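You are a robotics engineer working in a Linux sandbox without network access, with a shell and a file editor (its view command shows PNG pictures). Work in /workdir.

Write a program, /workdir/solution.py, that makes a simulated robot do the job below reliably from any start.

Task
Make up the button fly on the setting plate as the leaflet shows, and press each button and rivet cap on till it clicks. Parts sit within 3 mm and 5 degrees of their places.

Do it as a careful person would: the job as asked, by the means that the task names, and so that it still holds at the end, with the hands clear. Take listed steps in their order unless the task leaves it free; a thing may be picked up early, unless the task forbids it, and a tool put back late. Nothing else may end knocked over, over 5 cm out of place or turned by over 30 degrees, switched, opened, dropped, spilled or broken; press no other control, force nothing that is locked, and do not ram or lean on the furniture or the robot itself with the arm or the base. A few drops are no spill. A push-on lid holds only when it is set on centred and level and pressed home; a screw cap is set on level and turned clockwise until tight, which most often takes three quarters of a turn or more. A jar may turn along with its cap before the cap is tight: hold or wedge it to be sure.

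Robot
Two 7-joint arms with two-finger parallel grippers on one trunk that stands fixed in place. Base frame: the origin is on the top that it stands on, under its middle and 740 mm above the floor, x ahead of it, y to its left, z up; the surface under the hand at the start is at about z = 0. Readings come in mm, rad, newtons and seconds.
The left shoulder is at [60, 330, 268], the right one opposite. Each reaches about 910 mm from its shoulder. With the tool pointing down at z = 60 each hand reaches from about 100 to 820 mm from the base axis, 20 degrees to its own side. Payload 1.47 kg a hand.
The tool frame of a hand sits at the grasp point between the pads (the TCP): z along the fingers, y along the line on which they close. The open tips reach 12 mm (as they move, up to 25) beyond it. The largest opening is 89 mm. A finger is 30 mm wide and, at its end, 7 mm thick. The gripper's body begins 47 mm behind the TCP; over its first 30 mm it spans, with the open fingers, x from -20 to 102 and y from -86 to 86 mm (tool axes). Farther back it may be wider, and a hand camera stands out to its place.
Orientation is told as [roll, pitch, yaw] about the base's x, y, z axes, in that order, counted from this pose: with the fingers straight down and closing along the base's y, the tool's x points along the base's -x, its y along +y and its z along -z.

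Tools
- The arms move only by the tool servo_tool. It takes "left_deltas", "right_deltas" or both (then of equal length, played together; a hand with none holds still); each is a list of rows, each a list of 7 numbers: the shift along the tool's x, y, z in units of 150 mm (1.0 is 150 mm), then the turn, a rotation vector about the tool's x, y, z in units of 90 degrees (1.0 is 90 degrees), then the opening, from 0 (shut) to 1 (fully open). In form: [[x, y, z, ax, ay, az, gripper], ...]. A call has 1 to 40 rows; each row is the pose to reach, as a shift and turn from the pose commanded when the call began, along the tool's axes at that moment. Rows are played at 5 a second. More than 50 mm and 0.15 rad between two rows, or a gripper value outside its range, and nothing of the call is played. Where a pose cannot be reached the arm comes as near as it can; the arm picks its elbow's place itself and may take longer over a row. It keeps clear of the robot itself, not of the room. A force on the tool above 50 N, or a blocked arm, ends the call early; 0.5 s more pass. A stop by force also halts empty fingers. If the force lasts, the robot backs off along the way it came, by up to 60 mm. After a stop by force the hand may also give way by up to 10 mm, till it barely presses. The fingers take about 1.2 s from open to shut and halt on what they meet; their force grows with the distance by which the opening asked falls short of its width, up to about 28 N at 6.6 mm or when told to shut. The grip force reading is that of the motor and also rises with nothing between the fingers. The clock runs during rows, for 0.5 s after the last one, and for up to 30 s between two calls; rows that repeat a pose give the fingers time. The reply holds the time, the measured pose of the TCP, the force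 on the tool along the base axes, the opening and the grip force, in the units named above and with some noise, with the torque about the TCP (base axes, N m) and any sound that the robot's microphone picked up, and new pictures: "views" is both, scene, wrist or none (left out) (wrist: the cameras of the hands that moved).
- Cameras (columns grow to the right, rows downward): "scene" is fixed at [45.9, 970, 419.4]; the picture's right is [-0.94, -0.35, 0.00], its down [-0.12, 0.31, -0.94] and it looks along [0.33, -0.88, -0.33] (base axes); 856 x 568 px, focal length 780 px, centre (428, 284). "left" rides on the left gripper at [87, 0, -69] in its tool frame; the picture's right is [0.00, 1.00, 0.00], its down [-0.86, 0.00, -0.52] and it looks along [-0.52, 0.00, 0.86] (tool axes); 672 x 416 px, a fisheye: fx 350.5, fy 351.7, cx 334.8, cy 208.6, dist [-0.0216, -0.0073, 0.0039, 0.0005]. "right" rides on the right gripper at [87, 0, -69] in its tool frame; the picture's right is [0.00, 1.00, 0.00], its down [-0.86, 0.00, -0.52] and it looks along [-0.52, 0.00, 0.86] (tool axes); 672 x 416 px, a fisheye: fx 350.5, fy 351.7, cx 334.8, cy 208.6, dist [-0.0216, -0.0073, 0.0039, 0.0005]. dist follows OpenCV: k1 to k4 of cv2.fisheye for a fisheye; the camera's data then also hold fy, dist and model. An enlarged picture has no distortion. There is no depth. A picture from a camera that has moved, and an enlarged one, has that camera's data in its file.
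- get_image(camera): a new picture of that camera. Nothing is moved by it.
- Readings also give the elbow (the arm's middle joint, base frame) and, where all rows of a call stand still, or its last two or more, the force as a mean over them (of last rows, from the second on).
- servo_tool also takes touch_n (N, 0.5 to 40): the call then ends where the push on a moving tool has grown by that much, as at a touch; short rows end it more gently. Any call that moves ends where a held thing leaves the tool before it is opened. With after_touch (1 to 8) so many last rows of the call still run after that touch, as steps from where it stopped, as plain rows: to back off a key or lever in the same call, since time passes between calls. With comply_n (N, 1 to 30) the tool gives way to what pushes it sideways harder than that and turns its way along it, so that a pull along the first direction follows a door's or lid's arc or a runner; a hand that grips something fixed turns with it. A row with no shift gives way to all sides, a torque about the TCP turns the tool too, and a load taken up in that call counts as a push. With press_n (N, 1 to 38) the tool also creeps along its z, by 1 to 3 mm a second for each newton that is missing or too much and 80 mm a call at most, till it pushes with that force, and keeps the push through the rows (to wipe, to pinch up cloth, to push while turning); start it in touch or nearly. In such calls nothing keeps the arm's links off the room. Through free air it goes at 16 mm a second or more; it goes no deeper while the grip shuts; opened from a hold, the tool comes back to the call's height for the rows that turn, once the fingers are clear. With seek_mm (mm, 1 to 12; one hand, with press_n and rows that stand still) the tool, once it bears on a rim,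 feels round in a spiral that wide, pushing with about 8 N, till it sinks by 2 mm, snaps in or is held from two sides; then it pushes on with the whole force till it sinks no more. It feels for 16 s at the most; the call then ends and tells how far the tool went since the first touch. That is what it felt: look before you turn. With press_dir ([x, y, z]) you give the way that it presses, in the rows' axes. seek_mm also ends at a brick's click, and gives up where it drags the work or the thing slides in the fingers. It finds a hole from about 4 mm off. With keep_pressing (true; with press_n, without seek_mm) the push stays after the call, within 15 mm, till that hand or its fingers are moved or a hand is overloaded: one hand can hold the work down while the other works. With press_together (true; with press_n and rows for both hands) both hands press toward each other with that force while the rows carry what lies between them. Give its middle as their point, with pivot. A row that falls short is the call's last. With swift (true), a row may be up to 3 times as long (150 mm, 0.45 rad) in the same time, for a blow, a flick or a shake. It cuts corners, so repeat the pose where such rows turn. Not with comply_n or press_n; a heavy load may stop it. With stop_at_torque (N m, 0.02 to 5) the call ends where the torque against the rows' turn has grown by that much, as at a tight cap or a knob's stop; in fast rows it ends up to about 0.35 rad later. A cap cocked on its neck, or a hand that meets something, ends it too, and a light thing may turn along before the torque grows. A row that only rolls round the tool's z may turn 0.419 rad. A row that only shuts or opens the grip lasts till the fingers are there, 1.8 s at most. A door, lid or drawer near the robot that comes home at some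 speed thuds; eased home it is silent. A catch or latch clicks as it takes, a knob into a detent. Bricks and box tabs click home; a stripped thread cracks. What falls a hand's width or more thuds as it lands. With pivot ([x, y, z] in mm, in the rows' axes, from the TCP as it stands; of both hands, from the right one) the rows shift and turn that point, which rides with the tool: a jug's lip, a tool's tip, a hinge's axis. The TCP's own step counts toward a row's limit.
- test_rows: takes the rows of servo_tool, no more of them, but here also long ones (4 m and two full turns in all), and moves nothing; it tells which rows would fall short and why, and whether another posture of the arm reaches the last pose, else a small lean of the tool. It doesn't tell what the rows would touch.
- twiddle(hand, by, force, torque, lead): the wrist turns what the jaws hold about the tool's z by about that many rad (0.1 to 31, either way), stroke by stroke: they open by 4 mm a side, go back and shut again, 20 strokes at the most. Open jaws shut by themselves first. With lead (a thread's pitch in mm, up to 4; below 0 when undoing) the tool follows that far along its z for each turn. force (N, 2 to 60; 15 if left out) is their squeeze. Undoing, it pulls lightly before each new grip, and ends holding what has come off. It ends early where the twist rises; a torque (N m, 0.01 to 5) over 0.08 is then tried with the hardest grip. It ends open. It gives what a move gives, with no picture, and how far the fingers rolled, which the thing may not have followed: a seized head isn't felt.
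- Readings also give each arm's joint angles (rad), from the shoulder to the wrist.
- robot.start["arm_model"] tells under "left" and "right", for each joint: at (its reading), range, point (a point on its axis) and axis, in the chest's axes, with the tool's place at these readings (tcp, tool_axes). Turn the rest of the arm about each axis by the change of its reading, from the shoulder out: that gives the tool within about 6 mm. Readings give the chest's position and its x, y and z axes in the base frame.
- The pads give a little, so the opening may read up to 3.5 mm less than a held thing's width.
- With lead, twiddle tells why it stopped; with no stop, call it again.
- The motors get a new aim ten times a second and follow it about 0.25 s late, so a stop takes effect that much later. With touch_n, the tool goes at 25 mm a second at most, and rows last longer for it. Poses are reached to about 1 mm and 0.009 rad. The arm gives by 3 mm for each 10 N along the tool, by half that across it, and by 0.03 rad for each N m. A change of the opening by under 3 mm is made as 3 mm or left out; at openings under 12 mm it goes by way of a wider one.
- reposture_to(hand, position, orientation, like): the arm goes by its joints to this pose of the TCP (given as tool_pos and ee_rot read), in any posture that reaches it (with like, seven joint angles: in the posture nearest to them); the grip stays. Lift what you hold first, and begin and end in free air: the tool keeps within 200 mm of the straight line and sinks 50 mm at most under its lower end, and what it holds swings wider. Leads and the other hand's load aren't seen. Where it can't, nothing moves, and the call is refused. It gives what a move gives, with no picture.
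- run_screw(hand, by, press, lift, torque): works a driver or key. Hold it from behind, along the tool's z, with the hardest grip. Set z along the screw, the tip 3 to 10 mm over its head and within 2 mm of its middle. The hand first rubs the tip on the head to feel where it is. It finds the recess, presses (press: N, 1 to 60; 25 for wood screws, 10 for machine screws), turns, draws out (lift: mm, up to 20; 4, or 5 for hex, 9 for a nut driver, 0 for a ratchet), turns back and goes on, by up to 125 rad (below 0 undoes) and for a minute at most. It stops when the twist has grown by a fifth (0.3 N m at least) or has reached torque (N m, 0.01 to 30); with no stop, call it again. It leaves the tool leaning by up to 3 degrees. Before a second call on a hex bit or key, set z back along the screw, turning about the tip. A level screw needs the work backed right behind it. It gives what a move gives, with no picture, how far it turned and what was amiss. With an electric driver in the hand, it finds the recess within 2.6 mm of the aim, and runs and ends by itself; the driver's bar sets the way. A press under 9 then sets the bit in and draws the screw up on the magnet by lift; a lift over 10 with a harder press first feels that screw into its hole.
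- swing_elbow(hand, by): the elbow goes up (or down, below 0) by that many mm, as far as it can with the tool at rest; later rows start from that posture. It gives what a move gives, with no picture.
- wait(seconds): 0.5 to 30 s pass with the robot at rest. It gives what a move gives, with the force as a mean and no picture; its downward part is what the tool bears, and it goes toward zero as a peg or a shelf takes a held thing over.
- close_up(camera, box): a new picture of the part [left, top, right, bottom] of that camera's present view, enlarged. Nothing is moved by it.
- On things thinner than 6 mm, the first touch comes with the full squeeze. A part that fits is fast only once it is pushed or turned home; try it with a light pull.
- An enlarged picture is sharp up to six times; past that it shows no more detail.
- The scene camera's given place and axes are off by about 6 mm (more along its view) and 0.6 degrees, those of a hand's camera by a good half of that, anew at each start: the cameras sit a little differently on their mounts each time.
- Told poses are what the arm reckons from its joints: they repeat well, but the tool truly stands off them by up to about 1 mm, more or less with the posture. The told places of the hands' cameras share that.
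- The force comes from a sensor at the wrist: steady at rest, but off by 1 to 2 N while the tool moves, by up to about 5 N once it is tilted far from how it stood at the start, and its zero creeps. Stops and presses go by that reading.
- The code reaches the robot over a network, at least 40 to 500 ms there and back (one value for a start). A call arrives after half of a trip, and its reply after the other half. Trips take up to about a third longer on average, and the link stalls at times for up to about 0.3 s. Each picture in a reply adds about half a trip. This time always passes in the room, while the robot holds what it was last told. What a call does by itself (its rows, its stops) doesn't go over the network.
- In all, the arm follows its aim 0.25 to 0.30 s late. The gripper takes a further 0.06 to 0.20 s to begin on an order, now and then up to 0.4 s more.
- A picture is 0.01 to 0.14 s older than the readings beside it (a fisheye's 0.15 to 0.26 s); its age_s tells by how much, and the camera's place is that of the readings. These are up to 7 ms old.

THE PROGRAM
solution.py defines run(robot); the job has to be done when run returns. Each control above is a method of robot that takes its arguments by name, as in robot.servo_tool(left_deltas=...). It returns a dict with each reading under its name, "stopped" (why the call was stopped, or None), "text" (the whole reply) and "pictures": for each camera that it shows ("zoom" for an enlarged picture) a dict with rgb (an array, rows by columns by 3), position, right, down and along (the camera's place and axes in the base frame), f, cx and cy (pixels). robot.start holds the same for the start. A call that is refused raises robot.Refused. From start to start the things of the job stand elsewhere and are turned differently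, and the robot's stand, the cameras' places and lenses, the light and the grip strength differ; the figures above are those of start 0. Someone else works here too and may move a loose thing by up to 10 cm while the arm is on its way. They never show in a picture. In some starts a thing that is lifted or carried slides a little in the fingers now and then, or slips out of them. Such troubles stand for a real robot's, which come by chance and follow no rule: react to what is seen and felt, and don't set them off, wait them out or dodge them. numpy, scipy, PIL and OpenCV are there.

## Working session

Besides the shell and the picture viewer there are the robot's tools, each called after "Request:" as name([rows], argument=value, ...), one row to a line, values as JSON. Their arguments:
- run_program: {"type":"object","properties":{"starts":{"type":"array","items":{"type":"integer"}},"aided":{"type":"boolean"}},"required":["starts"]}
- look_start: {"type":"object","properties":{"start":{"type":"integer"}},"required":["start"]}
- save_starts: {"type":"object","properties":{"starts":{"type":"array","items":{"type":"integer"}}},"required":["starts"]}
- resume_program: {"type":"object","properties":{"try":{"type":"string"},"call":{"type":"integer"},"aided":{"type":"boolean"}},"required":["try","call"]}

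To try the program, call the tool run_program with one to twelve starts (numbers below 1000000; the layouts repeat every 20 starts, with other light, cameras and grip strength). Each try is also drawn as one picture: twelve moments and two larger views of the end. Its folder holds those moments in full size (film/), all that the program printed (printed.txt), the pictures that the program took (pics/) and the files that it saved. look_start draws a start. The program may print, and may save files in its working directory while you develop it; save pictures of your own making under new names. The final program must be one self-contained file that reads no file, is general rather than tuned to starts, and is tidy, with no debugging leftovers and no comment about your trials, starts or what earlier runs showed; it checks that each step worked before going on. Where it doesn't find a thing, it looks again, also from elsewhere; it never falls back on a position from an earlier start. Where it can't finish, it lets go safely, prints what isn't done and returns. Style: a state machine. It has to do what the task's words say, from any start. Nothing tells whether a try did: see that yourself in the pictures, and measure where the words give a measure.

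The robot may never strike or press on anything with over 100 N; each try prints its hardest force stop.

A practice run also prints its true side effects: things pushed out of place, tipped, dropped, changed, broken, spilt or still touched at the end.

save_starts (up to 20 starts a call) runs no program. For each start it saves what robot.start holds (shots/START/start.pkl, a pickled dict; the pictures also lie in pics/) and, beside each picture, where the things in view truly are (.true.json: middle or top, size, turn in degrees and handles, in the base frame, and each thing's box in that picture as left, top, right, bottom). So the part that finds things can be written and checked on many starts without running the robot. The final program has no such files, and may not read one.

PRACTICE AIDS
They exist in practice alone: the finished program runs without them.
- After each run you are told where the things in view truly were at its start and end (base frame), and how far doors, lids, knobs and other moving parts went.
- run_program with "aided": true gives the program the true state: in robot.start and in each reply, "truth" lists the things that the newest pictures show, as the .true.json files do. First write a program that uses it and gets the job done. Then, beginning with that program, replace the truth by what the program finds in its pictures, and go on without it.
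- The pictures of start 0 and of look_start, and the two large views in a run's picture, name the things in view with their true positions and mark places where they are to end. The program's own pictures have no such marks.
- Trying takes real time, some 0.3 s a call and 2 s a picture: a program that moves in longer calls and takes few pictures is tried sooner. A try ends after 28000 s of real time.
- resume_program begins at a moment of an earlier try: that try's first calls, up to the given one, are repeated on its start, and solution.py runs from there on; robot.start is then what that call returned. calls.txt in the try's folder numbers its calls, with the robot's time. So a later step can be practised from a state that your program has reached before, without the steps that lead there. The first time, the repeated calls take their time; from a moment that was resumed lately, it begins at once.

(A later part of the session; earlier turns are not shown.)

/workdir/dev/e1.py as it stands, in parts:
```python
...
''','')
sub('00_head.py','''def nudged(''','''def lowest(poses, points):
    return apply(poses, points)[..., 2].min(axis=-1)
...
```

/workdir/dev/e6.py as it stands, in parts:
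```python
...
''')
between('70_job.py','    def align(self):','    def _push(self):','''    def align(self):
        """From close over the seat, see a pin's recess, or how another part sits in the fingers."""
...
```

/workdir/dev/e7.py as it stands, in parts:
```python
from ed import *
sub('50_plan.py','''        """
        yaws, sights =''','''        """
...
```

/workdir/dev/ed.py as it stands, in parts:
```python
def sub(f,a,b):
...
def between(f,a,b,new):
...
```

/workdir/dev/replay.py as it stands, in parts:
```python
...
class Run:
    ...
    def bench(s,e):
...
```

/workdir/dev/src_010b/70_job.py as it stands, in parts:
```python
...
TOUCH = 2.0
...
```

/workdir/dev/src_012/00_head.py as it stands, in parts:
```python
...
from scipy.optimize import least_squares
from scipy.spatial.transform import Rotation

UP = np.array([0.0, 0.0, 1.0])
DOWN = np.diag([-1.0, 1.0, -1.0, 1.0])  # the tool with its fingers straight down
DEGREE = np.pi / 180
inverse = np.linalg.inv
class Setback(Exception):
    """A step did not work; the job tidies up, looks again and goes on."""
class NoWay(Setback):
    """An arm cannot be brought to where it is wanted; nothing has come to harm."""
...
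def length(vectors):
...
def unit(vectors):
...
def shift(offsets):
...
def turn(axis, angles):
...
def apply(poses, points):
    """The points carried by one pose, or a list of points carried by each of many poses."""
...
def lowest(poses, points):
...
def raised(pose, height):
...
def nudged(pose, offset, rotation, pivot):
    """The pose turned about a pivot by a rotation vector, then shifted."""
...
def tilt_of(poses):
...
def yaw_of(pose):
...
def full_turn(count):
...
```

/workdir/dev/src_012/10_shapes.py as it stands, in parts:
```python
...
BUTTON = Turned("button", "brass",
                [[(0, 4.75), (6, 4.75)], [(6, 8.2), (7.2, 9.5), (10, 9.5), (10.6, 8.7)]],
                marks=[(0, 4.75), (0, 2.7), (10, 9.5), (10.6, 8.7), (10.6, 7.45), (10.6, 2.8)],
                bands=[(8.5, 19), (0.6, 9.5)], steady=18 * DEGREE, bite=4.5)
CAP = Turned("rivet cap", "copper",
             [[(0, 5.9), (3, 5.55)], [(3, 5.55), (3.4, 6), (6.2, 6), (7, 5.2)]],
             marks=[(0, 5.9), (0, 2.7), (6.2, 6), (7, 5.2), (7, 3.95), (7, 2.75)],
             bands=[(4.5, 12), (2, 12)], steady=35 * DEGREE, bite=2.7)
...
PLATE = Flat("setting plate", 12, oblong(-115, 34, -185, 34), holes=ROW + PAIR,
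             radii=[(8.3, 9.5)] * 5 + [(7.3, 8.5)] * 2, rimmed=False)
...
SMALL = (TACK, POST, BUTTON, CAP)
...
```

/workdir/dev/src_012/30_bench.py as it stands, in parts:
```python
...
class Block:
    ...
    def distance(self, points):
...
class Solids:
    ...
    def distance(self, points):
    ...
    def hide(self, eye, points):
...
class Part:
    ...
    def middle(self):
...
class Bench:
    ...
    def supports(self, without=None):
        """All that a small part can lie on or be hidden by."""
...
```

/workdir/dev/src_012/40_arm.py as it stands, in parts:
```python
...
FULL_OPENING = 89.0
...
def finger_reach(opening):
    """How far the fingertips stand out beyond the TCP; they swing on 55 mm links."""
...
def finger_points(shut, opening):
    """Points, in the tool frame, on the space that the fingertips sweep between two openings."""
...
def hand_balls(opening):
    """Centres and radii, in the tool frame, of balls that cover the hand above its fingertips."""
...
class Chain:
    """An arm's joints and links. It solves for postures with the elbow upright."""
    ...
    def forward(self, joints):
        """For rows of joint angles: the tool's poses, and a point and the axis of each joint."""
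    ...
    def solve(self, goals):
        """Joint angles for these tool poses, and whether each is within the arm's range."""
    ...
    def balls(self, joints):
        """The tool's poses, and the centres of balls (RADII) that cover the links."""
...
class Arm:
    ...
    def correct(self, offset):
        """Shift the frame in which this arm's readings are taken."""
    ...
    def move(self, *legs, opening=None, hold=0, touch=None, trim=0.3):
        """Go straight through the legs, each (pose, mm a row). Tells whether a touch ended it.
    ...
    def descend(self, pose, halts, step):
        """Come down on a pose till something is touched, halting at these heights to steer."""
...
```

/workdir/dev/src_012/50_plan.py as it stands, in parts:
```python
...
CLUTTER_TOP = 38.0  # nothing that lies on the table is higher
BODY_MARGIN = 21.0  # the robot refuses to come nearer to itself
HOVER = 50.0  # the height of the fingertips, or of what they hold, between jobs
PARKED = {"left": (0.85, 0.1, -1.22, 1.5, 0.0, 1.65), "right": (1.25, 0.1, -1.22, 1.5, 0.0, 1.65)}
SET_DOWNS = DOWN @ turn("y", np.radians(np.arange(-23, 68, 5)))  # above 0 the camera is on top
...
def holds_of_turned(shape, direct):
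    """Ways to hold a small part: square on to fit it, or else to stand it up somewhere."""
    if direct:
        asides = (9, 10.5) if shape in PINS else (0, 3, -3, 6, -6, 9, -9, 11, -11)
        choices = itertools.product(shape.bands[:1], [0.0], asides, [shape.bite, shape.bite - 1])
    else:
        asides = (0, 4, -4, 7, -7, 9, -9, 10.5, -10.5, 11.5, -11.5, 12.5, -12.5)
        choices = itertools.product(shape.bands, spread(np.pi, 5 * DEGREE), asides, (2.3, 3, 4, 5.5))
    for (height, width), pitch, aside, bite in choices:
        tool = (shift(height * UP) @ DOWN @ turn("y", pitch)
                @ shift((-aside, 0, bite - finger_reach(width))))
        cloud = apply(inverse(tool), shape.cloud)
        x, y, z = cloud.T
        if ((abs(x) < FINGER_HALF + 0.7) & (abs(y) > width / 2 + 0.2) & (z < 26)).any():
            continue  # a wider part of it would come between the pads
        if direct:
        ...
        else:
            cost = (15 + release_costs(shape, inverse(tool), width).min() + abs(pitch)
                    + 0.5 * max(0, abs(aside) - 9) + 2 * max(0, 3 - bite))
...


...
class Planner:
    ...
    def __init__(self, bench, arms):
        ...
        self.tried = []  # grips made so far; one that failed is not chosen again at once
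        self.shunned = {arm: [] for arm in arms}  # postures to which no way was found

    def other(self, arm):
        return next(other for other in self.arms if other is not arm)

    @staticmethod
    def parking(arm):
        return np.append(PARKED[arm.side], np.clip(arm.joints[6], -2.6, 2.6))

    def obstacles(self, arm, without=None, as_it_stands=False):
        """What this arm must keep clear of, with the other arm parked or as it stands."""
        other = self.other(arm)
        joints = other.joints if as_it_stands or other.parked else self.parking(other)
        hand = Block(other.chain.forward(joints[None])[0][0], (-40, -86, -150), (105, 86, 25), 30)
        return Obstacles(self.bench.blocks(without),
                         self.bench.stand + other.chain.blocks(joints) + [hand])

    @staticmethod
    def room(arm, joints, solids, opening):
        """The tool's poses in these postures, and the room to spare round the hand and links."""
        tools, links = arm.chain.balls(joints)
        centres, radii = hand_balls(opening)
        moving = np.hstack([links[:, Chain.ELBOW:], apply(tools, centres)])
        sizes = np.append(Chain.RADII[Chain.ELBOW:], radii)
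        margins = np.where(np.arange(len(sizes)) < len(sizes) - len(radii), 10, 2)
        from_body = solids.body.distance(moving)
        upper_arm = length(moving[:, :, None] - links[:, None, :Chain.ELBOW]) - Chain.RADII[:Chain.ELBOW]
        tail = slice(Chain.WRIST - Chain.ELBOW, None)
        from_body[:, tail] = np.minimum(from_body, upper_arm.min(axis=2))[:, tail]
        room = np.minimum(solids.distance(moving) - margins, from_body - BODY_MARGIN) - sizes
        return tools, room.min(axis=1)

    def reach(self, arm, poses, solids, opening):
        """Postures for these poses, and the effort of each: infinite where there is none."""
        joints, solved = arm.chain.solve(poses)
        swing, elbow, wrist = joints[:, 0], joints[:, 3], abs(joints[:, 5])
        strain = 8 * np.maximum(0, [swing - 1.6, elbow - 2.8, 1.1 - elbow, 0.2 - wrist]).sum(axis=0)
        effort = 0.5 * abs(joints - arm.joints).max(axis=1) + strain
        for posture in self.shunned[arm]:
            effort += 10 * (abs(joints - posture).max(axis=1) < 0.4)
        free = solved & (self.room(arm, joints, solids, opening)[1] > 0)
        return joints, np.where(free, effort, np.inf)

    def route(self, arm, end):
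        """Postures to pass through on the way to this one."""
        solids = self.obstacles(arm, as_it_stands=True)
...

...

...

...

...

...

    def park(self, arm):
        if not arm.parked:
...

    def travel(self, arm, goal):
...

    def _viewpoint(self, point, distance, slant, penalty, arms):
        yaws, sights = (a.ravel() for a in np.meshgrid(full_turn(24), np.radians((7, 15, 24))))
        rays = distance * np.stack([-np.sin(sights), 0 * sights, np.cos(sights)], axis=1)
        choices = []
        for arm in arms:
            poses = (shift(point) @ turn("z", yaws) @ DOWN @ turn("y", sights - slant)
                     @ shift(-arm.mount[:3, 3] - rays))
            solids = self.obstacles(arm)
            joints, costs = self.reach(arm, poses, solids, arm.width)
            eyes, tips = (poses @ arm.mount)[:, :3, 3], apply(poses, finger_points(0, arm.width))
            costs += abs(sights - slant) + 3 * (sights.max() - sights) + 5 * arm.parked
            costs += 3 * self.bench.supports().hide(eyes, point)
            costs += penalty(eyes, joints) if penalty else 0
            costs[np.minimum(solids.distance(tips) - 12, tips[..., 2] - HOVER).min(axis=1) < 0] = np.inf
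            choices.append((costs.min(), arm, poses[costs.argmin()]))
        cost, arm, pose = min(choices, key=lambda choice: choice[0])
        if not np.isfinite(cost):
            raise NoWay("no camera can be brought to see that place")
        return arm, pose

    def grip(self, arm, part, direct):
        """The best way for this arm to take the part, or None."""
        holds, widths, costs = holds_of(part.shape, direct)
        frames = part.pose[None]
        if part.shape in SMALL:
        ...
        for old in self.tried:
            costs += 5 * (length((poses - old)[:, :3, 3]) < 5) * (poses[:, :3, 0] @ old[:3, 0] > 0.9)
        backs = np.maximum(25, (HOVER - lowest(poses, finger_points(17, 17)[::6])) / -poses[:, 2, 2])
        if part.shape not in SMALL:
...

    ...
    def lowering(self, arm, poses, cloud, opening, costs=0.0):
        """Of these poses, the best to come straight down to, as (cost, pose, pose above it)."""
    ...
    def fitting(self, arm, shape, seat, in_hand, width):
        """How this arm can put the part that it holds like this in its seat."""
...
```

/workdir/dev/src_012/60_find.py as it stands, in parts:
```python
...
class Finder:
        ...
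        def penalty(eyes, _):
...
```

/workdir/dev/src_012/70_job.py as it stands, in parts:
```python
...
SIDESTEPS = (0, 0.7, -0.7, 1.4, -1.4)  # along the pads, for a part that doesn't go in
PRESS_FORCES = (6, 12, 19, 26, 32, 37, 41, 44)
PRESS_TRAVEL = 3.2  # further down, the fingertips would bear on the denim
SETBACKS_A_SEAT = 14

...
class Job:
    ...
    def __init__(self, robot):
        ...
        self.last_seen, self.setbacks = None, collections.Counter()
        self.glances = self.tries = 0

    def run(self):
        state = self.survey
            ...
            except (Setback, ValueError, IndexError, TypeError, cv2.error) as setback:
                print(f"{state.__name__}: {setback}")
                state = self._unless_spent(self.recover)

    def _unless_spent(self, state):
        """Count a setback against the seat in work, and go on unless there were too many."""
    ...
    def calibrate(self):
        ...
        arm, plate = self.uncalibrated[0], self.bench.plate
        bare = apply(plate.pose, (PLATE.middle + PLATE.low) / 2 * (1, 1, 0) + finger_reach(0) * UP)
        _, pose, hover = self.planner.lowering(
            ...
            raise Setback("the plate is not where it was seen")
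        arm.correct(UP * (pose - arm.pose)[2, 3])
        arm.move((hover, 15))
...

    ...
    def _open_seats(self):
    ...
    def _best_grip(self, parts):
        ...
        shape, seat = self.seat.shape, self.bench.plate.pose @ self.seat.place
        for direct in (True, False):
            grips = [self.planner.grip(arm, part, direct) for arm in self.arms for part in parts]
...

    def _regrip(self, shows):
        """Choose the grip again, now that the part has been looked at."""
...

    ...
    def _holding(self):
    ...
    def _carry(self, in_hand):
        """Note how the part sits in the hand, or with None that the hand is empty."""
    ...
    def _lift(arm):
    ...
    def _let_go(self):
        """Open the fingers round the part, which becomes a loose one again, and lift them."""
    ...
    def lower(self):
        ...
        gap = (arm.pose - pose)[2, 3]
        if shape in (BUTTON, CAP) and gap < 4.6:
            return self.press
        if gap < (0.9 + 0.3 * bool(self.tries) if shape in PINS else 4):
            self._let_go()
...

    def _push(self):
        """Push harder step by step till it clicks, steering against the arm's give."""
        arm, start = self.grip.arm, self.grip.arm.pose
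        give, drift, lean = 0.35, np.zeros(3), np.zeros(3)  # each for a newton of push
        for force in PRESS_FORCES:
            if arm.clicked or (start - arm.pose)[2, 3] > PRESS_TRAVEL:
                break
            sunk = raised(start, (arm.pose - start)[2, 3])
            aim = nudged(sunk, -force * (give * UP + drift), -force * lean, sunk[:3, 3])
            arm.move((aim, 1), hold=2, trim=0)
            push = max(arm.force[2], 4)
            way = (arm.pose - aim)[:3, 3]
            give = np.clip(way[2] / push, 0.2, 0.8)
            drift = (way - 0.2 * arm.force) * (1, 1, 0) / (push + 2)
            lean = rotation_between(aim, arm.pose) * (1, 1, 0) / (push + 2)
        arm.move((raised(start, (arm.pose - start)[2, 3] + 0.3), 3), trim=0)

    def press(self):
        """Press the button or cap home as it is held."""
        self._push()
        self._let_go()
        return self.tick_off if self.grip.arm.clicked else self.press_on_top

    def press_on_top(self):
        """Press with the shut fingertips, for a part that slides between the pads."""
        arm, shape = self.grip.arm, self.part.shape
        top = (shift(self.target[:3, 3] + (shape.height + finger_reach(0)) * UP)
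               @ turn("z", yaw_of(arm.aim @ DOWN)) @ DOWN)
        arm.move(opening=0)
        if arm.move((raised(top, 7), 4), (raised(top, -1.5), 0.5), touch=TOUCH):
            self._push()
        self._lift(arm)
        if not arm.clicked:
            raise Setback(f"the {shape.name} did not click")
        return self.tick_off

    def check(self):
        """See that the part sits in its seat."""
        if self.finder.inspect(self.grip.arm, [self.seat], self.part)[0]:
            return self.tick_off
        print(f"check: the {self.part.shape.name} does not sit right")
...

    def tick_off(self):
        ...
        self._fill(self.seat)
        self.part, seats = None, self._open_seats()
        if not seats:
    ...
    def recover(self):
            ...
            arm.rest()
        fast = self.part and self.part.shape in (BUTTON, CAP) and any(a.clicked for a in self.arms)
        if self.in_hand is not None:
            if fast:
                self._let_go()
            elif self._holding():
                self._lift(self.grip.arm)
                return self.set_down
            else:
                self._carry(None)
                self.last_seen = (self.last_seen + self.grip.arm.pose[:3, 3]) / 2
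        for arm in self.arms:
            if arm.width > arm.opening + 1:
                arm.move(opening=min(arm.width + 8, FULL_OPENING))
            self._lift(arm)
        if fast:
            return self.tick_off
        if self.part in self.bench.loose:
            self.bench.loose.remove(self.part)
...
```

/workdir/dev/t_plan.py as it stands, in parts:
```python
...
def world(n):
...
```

```bash
cd /workdir/dev; for s in 25 28 36 40 58; do echo == $s; grep -E "SETBACK|REFUSED" ../runs/012_start$s/log.txt | cut -c1-330 | head -9; done; cat t_ref3.py
```

```text
== 25
 392.8   SETBACK study no camera can be brought to see that place
 415.6   SETBACK study no camera can be brought to see that place
 438.8   SETBACK study no camera can be brought to see that place
 462.8   SETBACK study no camera can be brought to see that place
 486.1   SETBACK study no camera can be brought to see that place
 510.6   SETBACK study no camera can be brought to see that place
 539.0   SETBACK study no camera can be brought to see that place
 559.9   SETBACK study no camera can be brought to see that place
 582.2   SETBACK study no camera can be brought to see that place
== 28
 225.3   SETBACK study no camera can be brought to see that place
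 367.4   SETBACK approach the tack is no longer where it was
 545.7   SETBACK search no tack is to be found
 609.8         REFUSED left [ 1.04 -0.1   0.07  2.46  0.07  0.81  1.06] [ 1.44  0.2   0.    1.91 -0.17  0.75  0.5 ] [ 154.7  -248.29  222.66] reposture_to was refused: it found no way there; nothing moved
 707.0   SETBACK search no tack is to be found
 742.7   SETBACK study the tack is no longer where it was
 769.6   SETBACK study no camera can be brought to see that place
 793.7   SETBACK study no camera can be brought to see that place
 841.5   SETBACK study no camera can be brought to see that place
== 36
 383.6   SETBACK pick the fingers read 0.0 mm on the tack
 698.1   SETBACK lower the tack stops 1.7 mm above its seat
 808.5         REFUSED left [ 0.71  0.03 -0.01  2.5  -0.01  0.6  -1.04] [ 1.39  0.9   0.    1.15 -0.    1.1  -2.71] [ 182.42 -336.61   75.06] reposture_to was refused: it found no way there; nothing moved
 808.5   SETBACK approach reposture_to was refused: it found no way there; nothing moved
 956.0   SETBACK approach the tack is no longer where it was
1110.0         REFUSED left [ 1.22  0.66 -0.    1.13  0.14  1.16  2.48] [ 1.38  0.83  0.    1.27 -0.    1.04 -0.71] [ 182.73 -321.01   75.06] reposture_to was refused: it found no way there; nothing moved
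1110.0   SETBACK approach reposture_to was refused: it found no way there; nothing moved
1156.5         REFUSED left [ 1.26  0.   -0.36  2.    0.    1.14 -0.98] [ 1.39  0.89  0.    1.16 -0.    1.09 -2.72] [ 182.87 -335.72   75.06] reposture_to was refused: it found no way there; nothing moved
1156.5   SETBACK approach reposture_to was refused: it found no way there; nothing moved
== 40
  53.3   SETBACK calibrate stopped in row 15 (left hand): the force on the tool passed its limit at 50 N (the readings are from after the stop); the commanded pose is now the measured one
 165.4   SETBACK pick the left hand fell short
 323.8   SETBACK pick the left hand fell short
 361.0   SETBACK pick the left hand fell short
 401.1   SETBACK pick the left hand fell short
 445.9   SETBACK pick the left hand fell short
 486.9   SETBACK pick the left hand fell short
== 58
 301.0         REFUSED left [1.35 0.69 0.01 1.41 0.05 1.02 1.85] [ 1.38  0.76  0.    1.4  -0.    0.99  1.91] [ 184.16 -302.23   75.16] reposture_to was refused: it found no way there; nothing moved
 301.0   SETBACK approach reposture_to was refused: it found no way there; nothing moved
 379.3   SETBACK pick the left hand fell short
exec(open('/workdir/dev/t_ref.py').read().split("def skel")[0].replace("010_start*","01[02]_start*"))
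out=[]
for d,s,q,qo,ok in rows:
    a=A[s]; o=A['left' if s=='right' else 'right']
    tools,links=a.chain.balls(q[None]); c,r=hand_balls(0); P=np.vstack([links[0],apply(tools,c)[0]]); Rr=np.r_[Chain.RADII,r]
    B=job.bench.stand+o.chain.blocks(qo); names=['pole','foot','box','Rfl','Rbase','Lfl','Lbase']+['o%d'%i for i in range(15)]
    M=np.array([b.distance(P)-Rr for b in B]); M[:,:4]=999
    i,j=np.unravel_index(M.argmin(),M.shape); own=(length(P[12:,None]-P[None,:4])-Rr[12:,None]-Rr[:4]).min()
    out.append((M.min(),d,s,ok,names[i],j,tools[0][:3,3],q,own))
seen=set()
for m,d,s,ok,n,j,p,q,own in sorted(out,key=lambda r:r[0]):
    k=(ok,tuple(np.round(q[:6]*8)))
    if k in seen or (ok and m>36): continue
    seen.add(k); print(d,s[0],'ok ' if ok else 'REF','%.0f'%m,n,j,p.astype(int),'own %.0f'%own)
print(A['right'].chain.limits.T)
```

```bash
cd /workdir/dev; cat > t_base.py <<'E'
exec(open('/workdir/dev/t_plan.py').read().split("if __name__")[0])
def clear(job,a,q,w):
    o=job.planner.other(a); tools,links=a.chain.balls(q[None]); c,r=hand_balls(w); P=np.vstack([links[0],apply(tools,c)[0]]); Rr=np.r_[Chain.RADII,r]
    B=job.planner.obstacles(a).body.blocks; names=['pole','foot','box','Rfl','Rbase','Lfl','Lbase']+['o%d'%i for i in range(15)]+['ohand']
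    M=np.array([b.distance(P)-Rr for b in B]); M[:,:4]=999
    k=np.argsort(M.ravel())[:3]; return ' '.join('%s/%d:%.0f'%(names[i],j,M[i,j]) for i,j in zip(*np.unravel_index(k,M.shape)))
if __name__=='__main__':
  job=world(16)
  for q in ([1.39,.9,0,1.15,0,1.1,-2.71],[1.38,.83,0,1.27,0,1.04,-.71],[1.38,.76,0,1.4,0,.99,1.91],[1.44,.2,0,1.91,-.17,.75,.5]): print(q,clear(job,job.arms[1],np.array(q),14))
  R=job.arms[0]; print(R.chain.balls(job.planner.parking(R)[None])[1][0].round().tolist())
  for n in range(20):
    job=world(n)
    for p in job.bench.loose:
        if p.shape in SMALL and min(length((p.middle-a.chain.shoulder)[:2]) for a in job.arms)<175:
            print(n,p.shape.name,p.middle.round(),'%.0f'%(tilt_of(p.pose)/DEGREE))
            for a in job.arms:
                for d in (True,False):
                    g=job.planner.grip(a,p,d)
                    if g: print('     ',a.side,d,'cost %.1f lean %.0f w%.0f'%(g.cost,tilt_of(g.pose@DOWN)/DEGREE,g.width),clear(job,a,a.chain.solve(g.pose[None])[0][0],14),'|',clear(job,a,a.chain.solve(g.hover[None])[0][0],14)); break
E
python t_base.py
```

```text
[1.39, 0.9, 0, 1.15, 0, 1.1, -2.71] o0/12:22 Rbase/27:23 o0/35:25
[1.38, 0.83, 0, 1.27, 0, 1.04, -0.71] Rbase/28:26 o0/36:26 o0/12:26
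[1.38, 0.76, 0, 1.4, 0, 0.99, 1.91] Rbase/29:20 Rbase/31:20 Rbase/33:20
[1.44, 0.2, 0, 1.91, -0.17, 0.75, 0.5] o0/26:24 o0/24:27 o0/28:28
[[60.0, -330.0, 268.0], [-11.0, -306.0, 268.0], [1.0, -301.0, 358.0], [66.0, -313.0, 447.0], [122.0, -301.0, 558.0], [124.0, -380.0, 565.0], [213.0, -355.0, 644.0], [281.0, -288.0, 641.0], [342.0, -306.0, 645.0], [403.0, -348.0, 651.0], [463.0, -341.0, 653.0], [461.0, -281.0, 647.0], [537.0, -278.0, 652.0], [535.0, -284.0, 597.0], [533.0, -288.0, 548.0]]
0 tack [ 160. -254.    6.] 0
      right False cost 22.9 lean 35 w3 Rfl/17:50 Rfl/18:54 Rfl/15:60 | Rbase/17:97 Rbase/18:100 Rfl/17:104
      left True cost 0.5 lean 0 w3 Rbase/37:21 o0/12:32 Rbase/38:33 | Rbase/37:21 o0/12:32 Rbase/38:33
3 tack [  91. -191.    6.] 0
      right False cost 20.4 lean 35 w3 Rfl/15:58 Rfl/17:62 Rbase/37:62 | Rbase/37:76 Rbase/23:90 Rbase/15:91
      left False cost 17.1 lean 10 w3 pole/7:24 Rbase/25:41 Rbase/27:44 | pole/7:29 Rbase/25:44 o0/27:46
4 tack [ 199. -278.    6.] 0
      right False cost 20.6 lean 35 w3 Rfl/16:64 Rbase/37:65 Rfl/18:70 | Rbase/37:83 Rbase/16:101 Rbase/24:103
      left True cost 0.5 lean 0 w3 Rbase/37:23 Rbase/38:44 o0/12:56 | Rbase/37:23 o0/37:42 Rbase/38:44
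5 tack [  55. -221.    6.] 0
      right False cost 23.4 lean 35 w3 Rfl/18:31 Rfl/16:38 Rbase/18:42 | box/37:45 box/38:61 Rbase/18:73
      left False cost 19.2 lean 30 w3 pole/7:25 Rfl/15:27 Rbase/37:27 | o1/37:26 o0/37:30 Rbase/37:34
8 tack [ 218. -316.    6.] 0
      right False cost 20.3 lean 35 w3 Rfl/16:74 Rbase/37:75 Rfl/24:80 | Rbase/37:93 Rbase/16:111 Rbase/24:112
      left True cost 0.4 lean 0 w3 Rbase/37:25 Rbase/38:50 o0/12:67 | Rbase/37:25 o0/37:44 Rbase/38:50
8 tack [  58. -225.    6.] 0
      right False cost 23.5 lean 35 w3 Rfl/18:28 Rfl/16:35 Rbase/18:39 | box/37:50 box/38:65 Rbase/18:70
      left False cost 19.2 lean 30 w3 Rbase/37:22 Rfl/15:24 Rfl/17:26 | o1/37:26 o0/37:26 Rbase/37:30
15 tack [ 104. -178.    6.] 0
      right False cost 19.7 lean 30 w3 Rbase/37:63 Rfl/15:72 Rfl/19:80 | Rbase/37:80 box/26:86 box/24:88
      left True cost 0.4 lean 0 w3 pole/7:23 o0/35:49 Rbase/25:53 | pole/7:23 o0/35:47 o0/27:52
16 tack [ 178. -328.    6.] 0
      right False cost 22.4 lean 30 w3 Rfl/18:42 Rfl/17:43 Rfl/16:53 | Rbase/18:83 Rbase/17:83 Rbase/22:90
      left True cost 0.6 lean 0 w3 Rbase/37:21 o0/12:24 Rbase/27:26 | Rbase/37:21 o0/12:24 Rbase/27:26
18 tack [ 193. -298.    6.] 0
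      right False cost 21.8 lean 30 w3 Rfl/17:60 Rfl/18:60 Rfl/15:71 | Rbase/17:102 Rbase/18:102 Rfl/17:107
      left True cost 0.6 lean 0 w3 Rbase/37:25 Rbase/38:40 o0/12:43 | Rbase/37:25 Rbase/38:40 o0/38:41
```

```bash
cd /workdir/dev; cat > e13.py <<'E'
from ed import *
sub('00_head.py','from scipy.spatial.transform','from scipy.sparse.csgraph import dijkstra\nfrom scipy.spatial.transform')
sub('50_plan.py','BODY_MARGIN = 21.0  # the robot refuses to come nearer to itself',
 'FOREARM_MARGIN, HAND_MARGIN = 19.0, 27.0  # the robot refuses to bring them nearer to itself')
between('50_plan.py','    @staticmethod\n    def room(','    def park(','''    @staticmethod
    def room(arm, joints, solids, opening):
        """The tool's poses in these postures, and the room to spare round the hand and the links:
        from anything, and from the robot's own body."""
        tools, links = arm.chain.balls(joints)
        centres, radii = hand_balls(opening)
        moving = np.hstack([links[:, Chain.ELBOW:], apply(tools, centres)])
        sizes = np.append(Chain.RADII[Chain.ELBOW:], radii)
        numbers = Chain.ELBOW + np.arange(len(sizes))
        upper_arm = (length(moving[:, :, None] - links[:, None, :Chain.ELBOW])
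                     - Chain.RADII[:Chain.ELBOW]).min(axis=2)
        body = solids.body.distance(moving)
        body = np.where(numbers < Chain.WRIST, body - FOREARM_MARGIN,
                        np.minimum(body, upper_arm) - HAND_MARGIN) - sizes
        things = solids.distance(moving) - np.where(numbers < len(Chain.RADII), 10, 2) - sizes
        return tools, np.minimum(things, body).min(axis=1), body.min(axis=1)

    def reach(self, arm, poses, solids, opening):
        """Postures for these poses, and the effort of each: infinite where there is none."""
        joints, solved = arm.chain.solve(poses)
        _, room, from_body = self.room(arm, joints, solids, opening)
        swing, elbow, wrist = joints[:, 0], joints[:, 3], abs(joints[:, 5])
        strains = [swing - 1.6, elbow - 2.8, 1.1 - elbow, 0.2 - wrist, (12 - from_body) / 20]
        effort = 0.5 * abs(joints - arm.joints).max(axis=1) + 8 * np.maximum(0, strains).sum(axis=0)
        for posture in self.shunned[arm]:
            effort += 10 * (abs(joints - posture).max(axis=1) < 0.4)
        return joints, np.where(solved & (room > 0), effort, np.inf)

    def route(self, arm, end):
        """Postures to pass through on the way to this one."""
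        solids = self.obstacles(arm, as_it_stands=True)
        tips = np.vstack([finger_points(arm.width, arm.width)[::6], arm.load])

        def spare(joints):
            tools, room, _ = self.room(arm, joints, solids, arm.width)
            points = apply(tools, tips)
            gaps = np.minimum(solids.distance(points) - 6, points[..., 2] - CLUTTER_TOP - 4)
            return tools[:, :3, 3], np.minimum(room, gaps.min(axis=1))

        ends = np.array([arm.joints, end])
        vias = self._vias(arm, ends)
        stops = np.vstack([ends, vias[spare(vias)[1] > 0]])
        places, room = spare(stops)
        allowed = min(0, *(room[:2] - 1))
        costs = abs(stops[:, None] - stops).max(axis=2) + 0.5 + places[:, 2] / 200

        @functools.lru_cache(maxsize=None)
        def is_clear(first, second):
            count = 3 + int(abs(stops[first] - stops[second]).max() / 0.05)
            passed, gaps = spare(np.linspace(stops[first], stops[second], count))
            stray = length(passed - np.linspace(passed[0], passed[-1], count)).max()
            sink = min(passed[0, 2], passed[-1, 2]) - passed[:, 2].min()
            return gaps.min() >= allowed and stray < 160 and sink < 35

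        while True:
            before = dijkstra(costs, indices=0, return_predecessors=True)[1]
            if before[1] < 0:
                raise NoWay(f"no free way for the {arm.side} arm")
            path = [1]
            while path[0]:
                path.insert(0, before[path[0]])
            blocked = next((leg for leg in zip(path, path[1:]) if not is_clear(*leg)), None)
            if not blocked:
                return stops[path[1:-1]]
            costs[blocked] = np.inf

    def _vias(self, arm, ends):
        """Postures that may help between these two: higher, drawn in, upright, or used lately."""
        ends = np.vstack([ends, ends.mean(axis=0)])
        tools = arm.chain.forward(ends)[0]
        tools[2, 2, 3] = tools[:2, 2, 3].mean()
        inward = unit((arm.chain.shoulder - tools[:, :3, 3]) * (1, 1, 0))
        joints, solved = arm.chain.solve(np.vstack(
            [shift(rise * UP + pull * inward) @ tools
             for rise in (12, 50, 120, 220) for pull in (0, 130, -90)]))
        upright = [(swing, 0, 0, 2.0, 0, 1.14, roll) for swing in (0.3, 0.9) for roll in ends[:, 6]]
        return np.vstack([joints[solved], *upright, *self.trails[arm][-4:]])

    def _go(self, arm, goal, joints):
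        vias = self.route(arm, joints)
        self.trails[arm] += [arm.joints, *vias]
        for via in vias:
            arm.swing(arm.chain.forward(via[None])[0][0], via)
        arm.swing(goal, joints)

''')
sub('50_plan.py','''        self.shunned = {arm: [] for arm in arms}  # postures to which no way was found
''','''        self.shunned = {arm: [] for arm in arms}  # postures to which no way was found
        self.trails = {arm: [] for arm in arms}  # postures passed so far
''')
between('50_plan.py','    def _viewpoint(','    def grip(','''    def _viewpoint(self, point, distance, slant, penalty, arms):
        """The arm and the tool's pose for a view; from farther off or more aslant if it must be."""
        yaws, sights, farther, lower = (a.ravel() for a in np.meshgrid(
            full_turn(24), np.radians((7, 15, 24)), (0, 0.35, 0.8), (0, 0.25, 0.5)))
        rays = (distance * (1 + farther) * [-np.sin(sights), 0 * sights, np.cos(sights)]).T
        leans, choices = sights - slant - lower, []
        for arm in arms:
            poses = (shift(point) @ turn("z", yaws) @ DOWN @ turn("y", leans)
                     @ shift(-arm.mount[:3, 3] - rays))
            solids = self.obstacles(arm)
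            joints, costs = self.reach(arm, poses, solids, arm.width)
            eyes, tips = (poses @ arm.mount)[:, :3, 3], apply(poses, finger_points(0, arm.width)[::5])
            costs += abs(leans) + 3 * (sights.max() - sights) + 20 * (farther + lower) + 5 * arm.parked
            costs += 30 * Solids(self.bench.stand).hide(eyes, point)
            costs += 3 * self.bench.supports().hide(eyes, point)
            costs += penalty(eyes, joints) if penalty else 0
            costs[np.minimum(solids.distance(tips) - 12, tips[..., 2] - HOVER).min(axis=1) < 0] = np.inf
            choices.append((costs.min(), arm, poses[costs.argmin()]))
        cost, arm, pose = min(choices, key=lambda choice: choice[0])
        if not np.isfinite(cost):
            raise NoWay("no camera can be brought to see that place")
        return arm, pose

''')
# job
sub('70_job.py','''PRESS_FORCES = (6, 12, 19, 26, 32, 37, 41, 44)
PRESS_TRAVEL = 3.2  # further down, the fingertips would bear on the denim
''','''PRESS_FORCES = (8, 13, 17, 21, 25, 29, 33, 37, 41, 43)
PRESS_TRAVEL = 2.6  # a part that goes farther without a click is sliding between the pads
''')
sub('70_job.py','''        self.glances = self.tries = 0
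''','''        self.glances = self.tries = 0
        self.presses = 0  # left for the button or cap that sits on its pin
''')
sub('70_job.py','''                print(f"{state.__name__}: {setback}")
''','''                print(f"{state.__name__}: {setback}")
                if isinstance(setback, NoWay) and self.in_hand is None and not self.presses:
                    self.part = None  # it lies where it lay
''')
between('70_job.py','        bare = apply(plate.pose','        arm.correct(UP','''        bare = apply(plate.pose, (PLATE.middle + PLATE.low) / 2 * (1, 1, 0))
        on_corner = DOWN @ turn("y", 3 * DEGREE) @ turn("x", 2 * DEGREE)
        on_corner = raised(on_corner, -lowest(on_corner, finger_points(0, 0)))
        _, pose, hover = self.planner.lowering(
            arm, shift(bare) @ turn("z", full_turn(24)) @ on_corner, arm.load, 0)
        self.planner.travel(arm, hover)
        if not arm.move((raised(pose, 4), 5), (raised(pose, -5), 0.3), touch=TOUCH):
            raise Setback("the plate is not where it was seen")
''')
between('70_job.py','        for direct in (True, False):','    def _regrip(','''        best = None
        for direct in (True, False):
            for grip in filter(None, (self.planner.grip(arm, part, direct)
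                                      for arm in self.arms for part in parts)):
                if direct and grip.part.shape is shape:
                    in_hand = inverse(grip.pose) @ grip.part.pose
                    cost = self.planner.fitting(grip.arm, shape, seat, in_hand, grip.width)[0]
                    grip.direct, grip.cost = np.isfinite(cost), grip.cost + min(cost, REGRIP_COST)
                grip.cost += 4 * grip.arm.parked
                best = grip if not best or grip.cost < best.cost else best
            if best and best.cost < REGRIP_COST:
                break
        return best

''')
sub('50_plan.py','cost = (15 + release_costs','cost = (REGRIP_COST + release_costs')
sub('50_plan.py','PARKED = {','REGRIP_COST = 15.0  # of a grip after which the part has to be set down and taken again\nPARKED = {')
sub('70_job.py','''        if shape in (BUTTON, CAP) and gap < 4.6:
            return self.press''','''        if shape in (BUTTON, CAP) and gap < 4.6:
            self.presses = 3
            return self.press''')
between('70_job.py','    def _push(self):','    def check(self):','''    def _push(self):
        """Push harder step by step till it clicks. The arm gives way by swinging up about its
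        shoulder, so the aim goes down along that arc."""
        arm, start = self.grip.arm, self.grip.arm.pose
        lever = start[:3, 3] - arm.chain.shoulder
        dip = np.cross(UP, lever) / length(lever[:2]) ** 2  # the swing that lowers it by 1 mm
        unloaded, give, sunk = arm.force[2] - TOUCH / 2, 0.45, start
        for force in PRESS_FORCES:
            if arm.clicked or (start - sunk)[2, 3] > PRESS_TRAVEL:
                break
            swing = force * give * dip
            aim = nudged(sunk, np.cross(swing, lever), 0.7 * swing, sunk[:3, 3])
            arm.move((aim, 1), hold=2, trim=0)
            give = np.clip((arm.pose - aim)[2, 3] / max(arm.force[2] - unloaded, 4), 0.2, 0.8)
            sunk = raised(start, (arm.pose - start)[2, 3])
        arm.move((raised(sunk, 0.3), 3), trim=0)

    def press(self):
        """Press the button or cap home as it is held."""
        self._push()
        self._let_go()
        return self.press_on_top

    def press_on_top(self):
        """Unless it has clicked, press it home with the shut fingertips."""
        arm, shape = self.grip.arm, self.part.shape
        if arm.clicked:
            return self.tick_off
        self.presses -= 1
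        top = (shift(self.target[:3, 3] + (shape.height + finger_reach(0)) * UP)
               @ turn("z", yaw_of(arm.aim @ DOWN)) @ DOWN)
        arm.move(opening=0)
        arm.descend(top, (11, 7, 4), 0.4)
        if not -1.5 < (arm.pose - top)[2, 3] < 3:
            self.presses = 0
            raise Setback(f"the {shape.name} does not sit on its pin")
        self._push()
        home = (arm.pose - top)[2, 3] < 0
        self._lift(arm)
        if not (arm.clicked or home and not self.presses):
            raise Setback(f"the {shape.name} did not click")
        return self.tick_off

''')
sub('70_job.py','''        self.part, seats = None, self._open_seats()''','''        self.part, self.presses, seats = None, 0, self._open_seats()''')
between('70_job.py','        fast = self.part and','        if self.part in self.bench.loose:','''        if self.in_hand is not None:
            if self.presses:
                self._let_go()
            elif self._holding():
                self._lift(self.grip.arm)
                return self.set_down
            else:
                self._carry(None)
                self.last_seen = (self.last_seen + self.grip.arm.pose[:3, 3]) / 2
        for arm in self.arms:
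            if arm.width > arm.opening + 1:
                arm.move(opening=min(arm.width + 8, FULL_OPENING))
            self._lift(arm)
        if self.presses:
            return self.press_on_top
''')
E
python e13.py && python t_stuck.py -2.26 | tail -3 && python t_base.py | tail -28
```

```text
[[60.0, -330.0, 268.0], [-11.0, -306.0, 268.0], [1.0, -301.0, 358.0], [66.0, -313.0, 447.0], [122.0, -301.0, 558.0], [124.0, -380.0, 565.0], [213.0, -355.0, 644.0], [281.0, -288.0, 641.0], [342.0, -306.0, 645.0], [403.0, -348.0, 651.0], [463.0, -341.0, 653.0], [461.0, -281.0, 647.0], [537.0, -278.0, 652.0], [535.0, -284.0, 597.0], [533.0, -288.0, 548.0]]
0 tack [ 160. -254.    6.] 0
      right False cost 22.9 lean 35 w3 Rfl/17:50 Rfl/18:54 Rfl/15:60 | Rbase/17:97 Rbase/18:100 Rfl/17:104
      left True cost 3.8 lean 0 w3 o0/12:30 Rbase/27:31 Rbase/25:34 | Rbase/27:31 o0/12:31 o0/35:32
3 tack [  91. -191.    6.] 0
      right False cost 20.4 lean 35 w3 Rfl/15:58 Rfl/17:62 Rbase/37:62 | Rbase/37:76 Rbase/23:90 Rbase/15:91
      left False cost 17.1 lean 10 w3 pole/7:24 Rbase/25:41 Rbase/27:44 | pole/7:29 Rbase/25:44 o0/27:46
4 tack [ 199. -278.    6.] 0
      right False cost 20.6 lean 35 w3 Rfl/16:64 Rbase/37:65 Rfl/18:70 | Rbase/37:83 Rbase/16:101 Rbase/24:103
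      left True cost 0.5 lean 0 w3 Rbase/37:44 o0/12:54 Rbase/27:56 | Rbase/37:44 o0/12:54 o0/27:55
5 tack [  55. -221.    6.] 0
      right False cost 25.1 lean 35 w3 Rfl/18:31 Rfl/16:38 Rbase/18:42 | box/37:45 box/38:61 Rbase/18:73
      left False cost 21.8 lean 40 w3 pole/7:23 Rfl/15:31 Rbase/37:31 | pole/7:52 o0/37:54 pole/8:58
8 tack [ 218. -316.    6.] 0
      right False cost 20.3 lean 35 w3 Rfl/16:74 Rbase/37:75 Rfl/24:80 | Rbase/37:93 Rbase/16:111 Rbase/24:112
      left True cost 0.4 lean 0 w3 Rbase/37:45 Rbase/38:62 o0/12:65 | Rbase/37:45 o0/37:58 o0/38:61
8 tack [  58. -225.    6.] 0
      right False cost 25.7 lean 35 w3 Rfl/18:28 Rfl/16:35 Rbase/18:39 | box/37:50 box/38:65 Rbase/18:70
      left False cost 22.3 lean 40 w3 pole/7:26 Rbase/37:27 Rfl/15:28 | o0/37:51 pole/7:53 Rbase/37:56
15 tack [ 104. -178.    6.] 0
      right False cost 19.7 lean 30 w3 Rbase/37:63 Rfl/15:72 Rfl/19:80 | Rbase/37:80 box/26:86 box/24:88
      left True cost 3.1 lean 0 w3 pole/7:24 o0/35:56 pole/8:56 | pole/7:24 pole/8:53 o0/35:54
16 tack [ 178. -328.    6.] 0
      right False cost 22.4 lean 30 w3 Rfl/18:42 Rfl/17:43 Rfl/16:53 | Rbase/18:83 Rbase/17:83 Rbase/22:90
      left False cost 18.9 lean 15 w3 Rbase/29:33 Rfl/17:33 Rbase/31:36 | Rbase/29:46 o0/31:46 o0/33:47
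18 tack [ 193. -298.    6.] 0
      right False cost 21.8 lean 30 w3 Rfl/17:60 Rfl/18:60 Rfl/15:71 | Rbase/17:102 Rbase/18:102 Rfl/17:107
      left True cost 0.6 lean 0 w3 Rbase/37:39 o0/12:42 Rbase/27:43 | Rbase/37:39 o0/12:43 o0/27:43Traceback (most recent call last):
  File "/workdir/dev/t_stuck.py", line 13, in <module>
    t,room=P.room(Lf,np.linspace(Lf.joints,end,15),S,27.5); print(np.c_[t[:,:3,3],room].round())
    ^^^^^^
ValueError: too many values to unpack (expected 2)
```

```bash
cd /workdir/dev; python - <<'E'
from ed import *
sub('50_plan.py','''            costs += 5 * (length((poses - old)[:, :3, 3]) < 5) * (poses[:, :3, 0] @ old[:3, 0] > 0.9)
''','''            _, apart_y, apart_z, apart = length((poses - old)[:, :3].transpose(2, 0, 1))
            costs += (apart < 20) * (3 * (apart_y < 0.45) + 4 * (apart_z < 0.12))
''')
E
sed -i 's/t,room=P.room/t,room,_=P.room/' t_stuck.py; time python t_stuck.py -2.26 | tail -3; (python t_plan.py 0 1 2 3 4 5 6 7 8 9 > p1.txt &  python t_plan.py 10 11 12 13 14 15 16 17 18 19 > p2.txt; wait); cat p1.txt p2.txt | grep -v -E "^start|overview" | cut -c1-420
```

```text
 [ 530.  442.  392.   99.]
 [ 501.  487.  399.  125.]]
[[ 1.07  0.34  0.    2.02 -0.17  0.83  1.67]]
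   ackR 1/0/2, ackR 1/0/2, ackR 1/0/2, ackL 9/1/4, ackL 5/0/2, ostR 5/0/3, ostR 0/0/2, nimL 6/1/3, tchR 6/1/3, tonR 1/1/2, tonR 1/0/2, tonR 1/1/2, tonR 1/0/2, tonR 1/1/2, capR 1/0/2, capR 1/1/2  8s
   ackR 1/0/2, ackR 1/0/2, ackR 1/0/2, ackL 5/0/4, ackL 0/0/2, ostL 0/0/2, ostL 2/2/2, nimL 1/0/2, tchL 2/1/2, tonL 1/0/2, tonL 0/0/2, tonL 0/0/2, tonL 0/0/2, tonL 1/0/2, capL 4/1/3, capR 6/1/3  8s
   ackR 1/1/2, ackR 1/0/2, ackR 1/0/2, ackL 7/0/4, ackL 0/0/2, ostR 5/0/3, ostR 1/0/2, nimL 6/1/3, tchR 5/1/3, tonR 1/1/2, tonR 1/0/2, tonR 1/0/2, tonR 1/0/2, tonR*180>92 56/35/3, tonR*52>1 18/1/4, tonR 2/0/3, capR 1/1/2, NOGRIP rivet cap [[435.0, -183.0, 6.0]]  12s
   ackR 1/0/2, ackR 1/0/2, ackR 1/0/2, ackL 5/0/4, ackL*0>1 17/1/2, ackL 0/0/2, ostL 2/2/2, none, nimL 1/0/2, tchR 5/0/3, tonR 1/1/2, tonR 1/0/2, tonR 0/0/2, tonR 1/0/2, tonL 5/0/4, capL 2/2/2, capR 6/1/3  9s
   ackR 1/0/2, ackR 1/0/2, ackR 1/0/2, ackL 5/0/4, ackL 1/0/2, ostL 0/0/2, ostL 1/1/2, nimL 1/0/2, tchL 2/1/2, tonL 1/0/2, tonL 0/0/2, tonL 0/0/2, tonL 2/1/2, tonR 5/1/3, capR 1/0/2, NOGRIP rivet cap [[206.0, 17.0, 6.0]]  9s
   ackR 1/0/2, ackR 1/0/2, ackR 1/0/2, ackL 6/0/4, ackL*0>1 22/1/2, ackL 2/0/2, ostL 2/2/2, ostR 5/0/3, nimL 5/0/3, tchR 9/0/3, tonR 1/0/2, tonR 1/0/2, tonR 0/0/2, tonR 1/0/2, tonL 6/1/4, capR 5/1/3, capR 1/1/2  9s
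   ackR 1/1/2, ackR 1/0/2, ackL 5/0/4, ackL 0/0/2, ackL*0>1 18/1/2, ackL 0/0/2, ostR 5/0/3, NOGRIP rivet post [[474.0, 13.0, 3.0]], nimL 6/1/3, tchR 6/1/3, tonR 1/1/2, tonR 1/0/2, tonR 1/0/2, tonR 0/0/2, tonR 1/0/2, capR 6/1/2, NOGRIP rivet cap [[385.0, -183.0, 6.0]]  10s
   ackR 1/1/2, ackR 1/0/2, ackL 5/0/4, ackL 5/0/2, ackL*118>88 52/33/2, ackL*118>47 42/24/3, ackL*118>42 40/19/4, ostR 5/0/3, ostR 0/0/2, nimL 6/1/3, tchR 6/1/3, tonR 1/0/2, tonR 1/1/2, tonR 1/0/2, tonR 0/0/2, tonR 0/0/2, capR 1/1/2, capR 6/0/2  10s
   ackR 2/0/2, ackL 5/0/4, ackL 0/0/2, ackL 1/1/2, ackL*0>1 22/1/2, ackL 2/0/2, ostL 1/1/2, ostL 2/2/2, nimL 1/0/2, tchL 2/2/2, tonL 1/0/2, tonL 0/0/2, tonL 0/0/2, tonL 1/0/2, tonR 5/1/3, capR 2/0/2, capR 2/1/2  9s
   ackR 1/0/2, ackR 1/0/2, ackR 1/0/2, ackL 5/1/4, ackL 0/0/2, ostL 1/1/2, ostL*0>2 22/1/2, ostL 3/1/2, nimL 1/0/2, tchL 2/1/2, tonL 1/1/2, tonL 1/1/2, tonL 1/0/2, tonL 1/1/2, tonL*50>1 23/1/3, tonL 1/1/3, capL 1/1/2, capL 2/2/2  10s
   ackR 1/0/2, ackR 1/0/2, ackR 1/0/2, ackL 5/0/4, ackL 0/0/2, ostL 0/0/2, ostL 2/2/2, nimL 2/0/2, tchL 2/1/2, tonL 1/0/2, tonL 0/0/2, tonL 1/1/2, tonR 6/0/3, tonR*180>92 56/35/2, tonR*52>1 17/1/4, tonR 2/0/3, capR 1/0/2, capR 2/1/2  11s
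   ackR 1/1/2, ackR 1/0/2, ackR 1/0/2, ackL 5/1/4, ackL 3/1/2, ostL 0/0/2, ostL 1/1/2, nimL 2/0/2, tchL 2/1/2, tonL 1/0/2, tonL 1/1/2, tonL 1/1/2, tonR 5/1/3, NOGRIP button [[517.0, -130.0, 7.0]], capR 2/1/2, NOGRIP rivet cap [[519.0, -170.0, 6.0]]  9s
   ackR 1/1/2, ackR 1/0/2, ackR 1/0/2, ackL 5/1/4, ackL 1/0/2, ostR 5/0/3, ostR 0/0/2, nimL 6/1/3, tchR 6/1/3, tonR 1/1/2, tonR 1/0/2, tonR 1/0/2, tonR 1/0/2, tonR 1/0/2, capR 1/0/2, capR 1/1/2  8s
   ackR 1/0/2, ackR 1/0/2, ackR 1/0/2, ackL 5/0/4, ackL*118>48 43/23/3, ackL*118>42 40/19/4, ackL 1/0/3, ostL 1/1/2, ostR 5/0/3, nimL 5/0/3, tchL 2/2/2, tonL 1/0/2, tonL 1/1/2, tonL 1/0/2, tonL 1/1/2, tonL 1/0/2, capL 2/1/2, capR 5/1/3  10s
   ackR 1/0/2, ackR 1/0/2, ackR 1/0/2, ackL 5/0/4, ackL 3/0/2, ostL 2/1/2, ostR 5/0/3, nimL 5/0/3, tchR 6/0/3, tonR 1/0/2, tonR 1/1/2, tonL 6/1/4, tonL*12>2 19/1/2, tonL 1/0/2, NOGRIP button [[153.0, -42.0, 7.0]], capL 2/2/2, capR 6/1/3  11s
   ackR 1/0/2, ackR 1/0/2, ackR 1/0/2, ackL 8/0/4, NOGRIP tack [[278.0, -238.0, 8.0]], ostL 1/1/2, ostL 2/2/2, nimL 1/0/2, tchL 2/1/2, tonL 1/0/2, tonL 0/0/2, tonL 1/1/2, tonL 1/1/2, tonL 11/1/2, capL 1/1/2, capL 2/2/2  9s
   ackR 1/0/2, ackR 1/0/2, ackR 1/0/2, ackL 5/1/4, ackL*0>1 19/1/2, ackL 0/0/2, ostL 1/1/2, ostL 2/2/2, nimL 1/0/2, tchL 2/1/2, tonL 1/1/2, tonL 1/1/2, tonL 1/1/2, tonL 1/1/2, tonR 5/1/3, capR 1/0/2, NOGRIP rivet cap [[398.0, -234.0, 6.0]]  10s
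   ackR 1/1/2, ackR 1/0/2, ackR 1/1/2, ackL 7/0/4, ackL*0>1 18/1/2, ackL 0/0/2, ostR 5/0/3, ostR 0/0/2, nimL 6/1/3, tchR 6/1/3, tonR 1/1/2, tonR 1/0/2, tonR 1/0/2, tonR 1/0/2, tonR 1/0/2, capR 1/1/2, capR*0>1 21/0/2, capR 1/1/2  10s
   ackR 1/0/2, ackR 1/0/2, ackR 1/0/2, ackL 5/0/4, ackL 1/0/2, ostL 0/0/2, ostL 1/1/2, nimL 2/0/2, tchL 2/1/2, tonL 1/0/2, tonL 0/0/2, tonL 0/0/2, tonL 2/1/2, tonL 2/0/2, capL 1/1/2, NOGRIP rivet cap [[514.0, -115.0, 6.0]]  8s
   ackR 1/1/2, ackR 1/0/2, ackL 5/0/4, ackL*0>2 17/1/2, ackL 0/0/2, ackL*0>2 19/1/2, ackL 1/0/2, ostR 5/0/3, ostR 0/0/2, nimL 6/1/3, tchR 5/1/3, tonR 1/1/2, tonR 1/0/4, tonR 1/0/2, tonR 0/0/2, tonR*52>1 24/1/3, tonR 2/0/3, capR 1/1/2, capR*0>2 18/1/2, capR 1/1/2  12s
real	0m0.459s
user	0m0.586s
sys	0m0.040s
```

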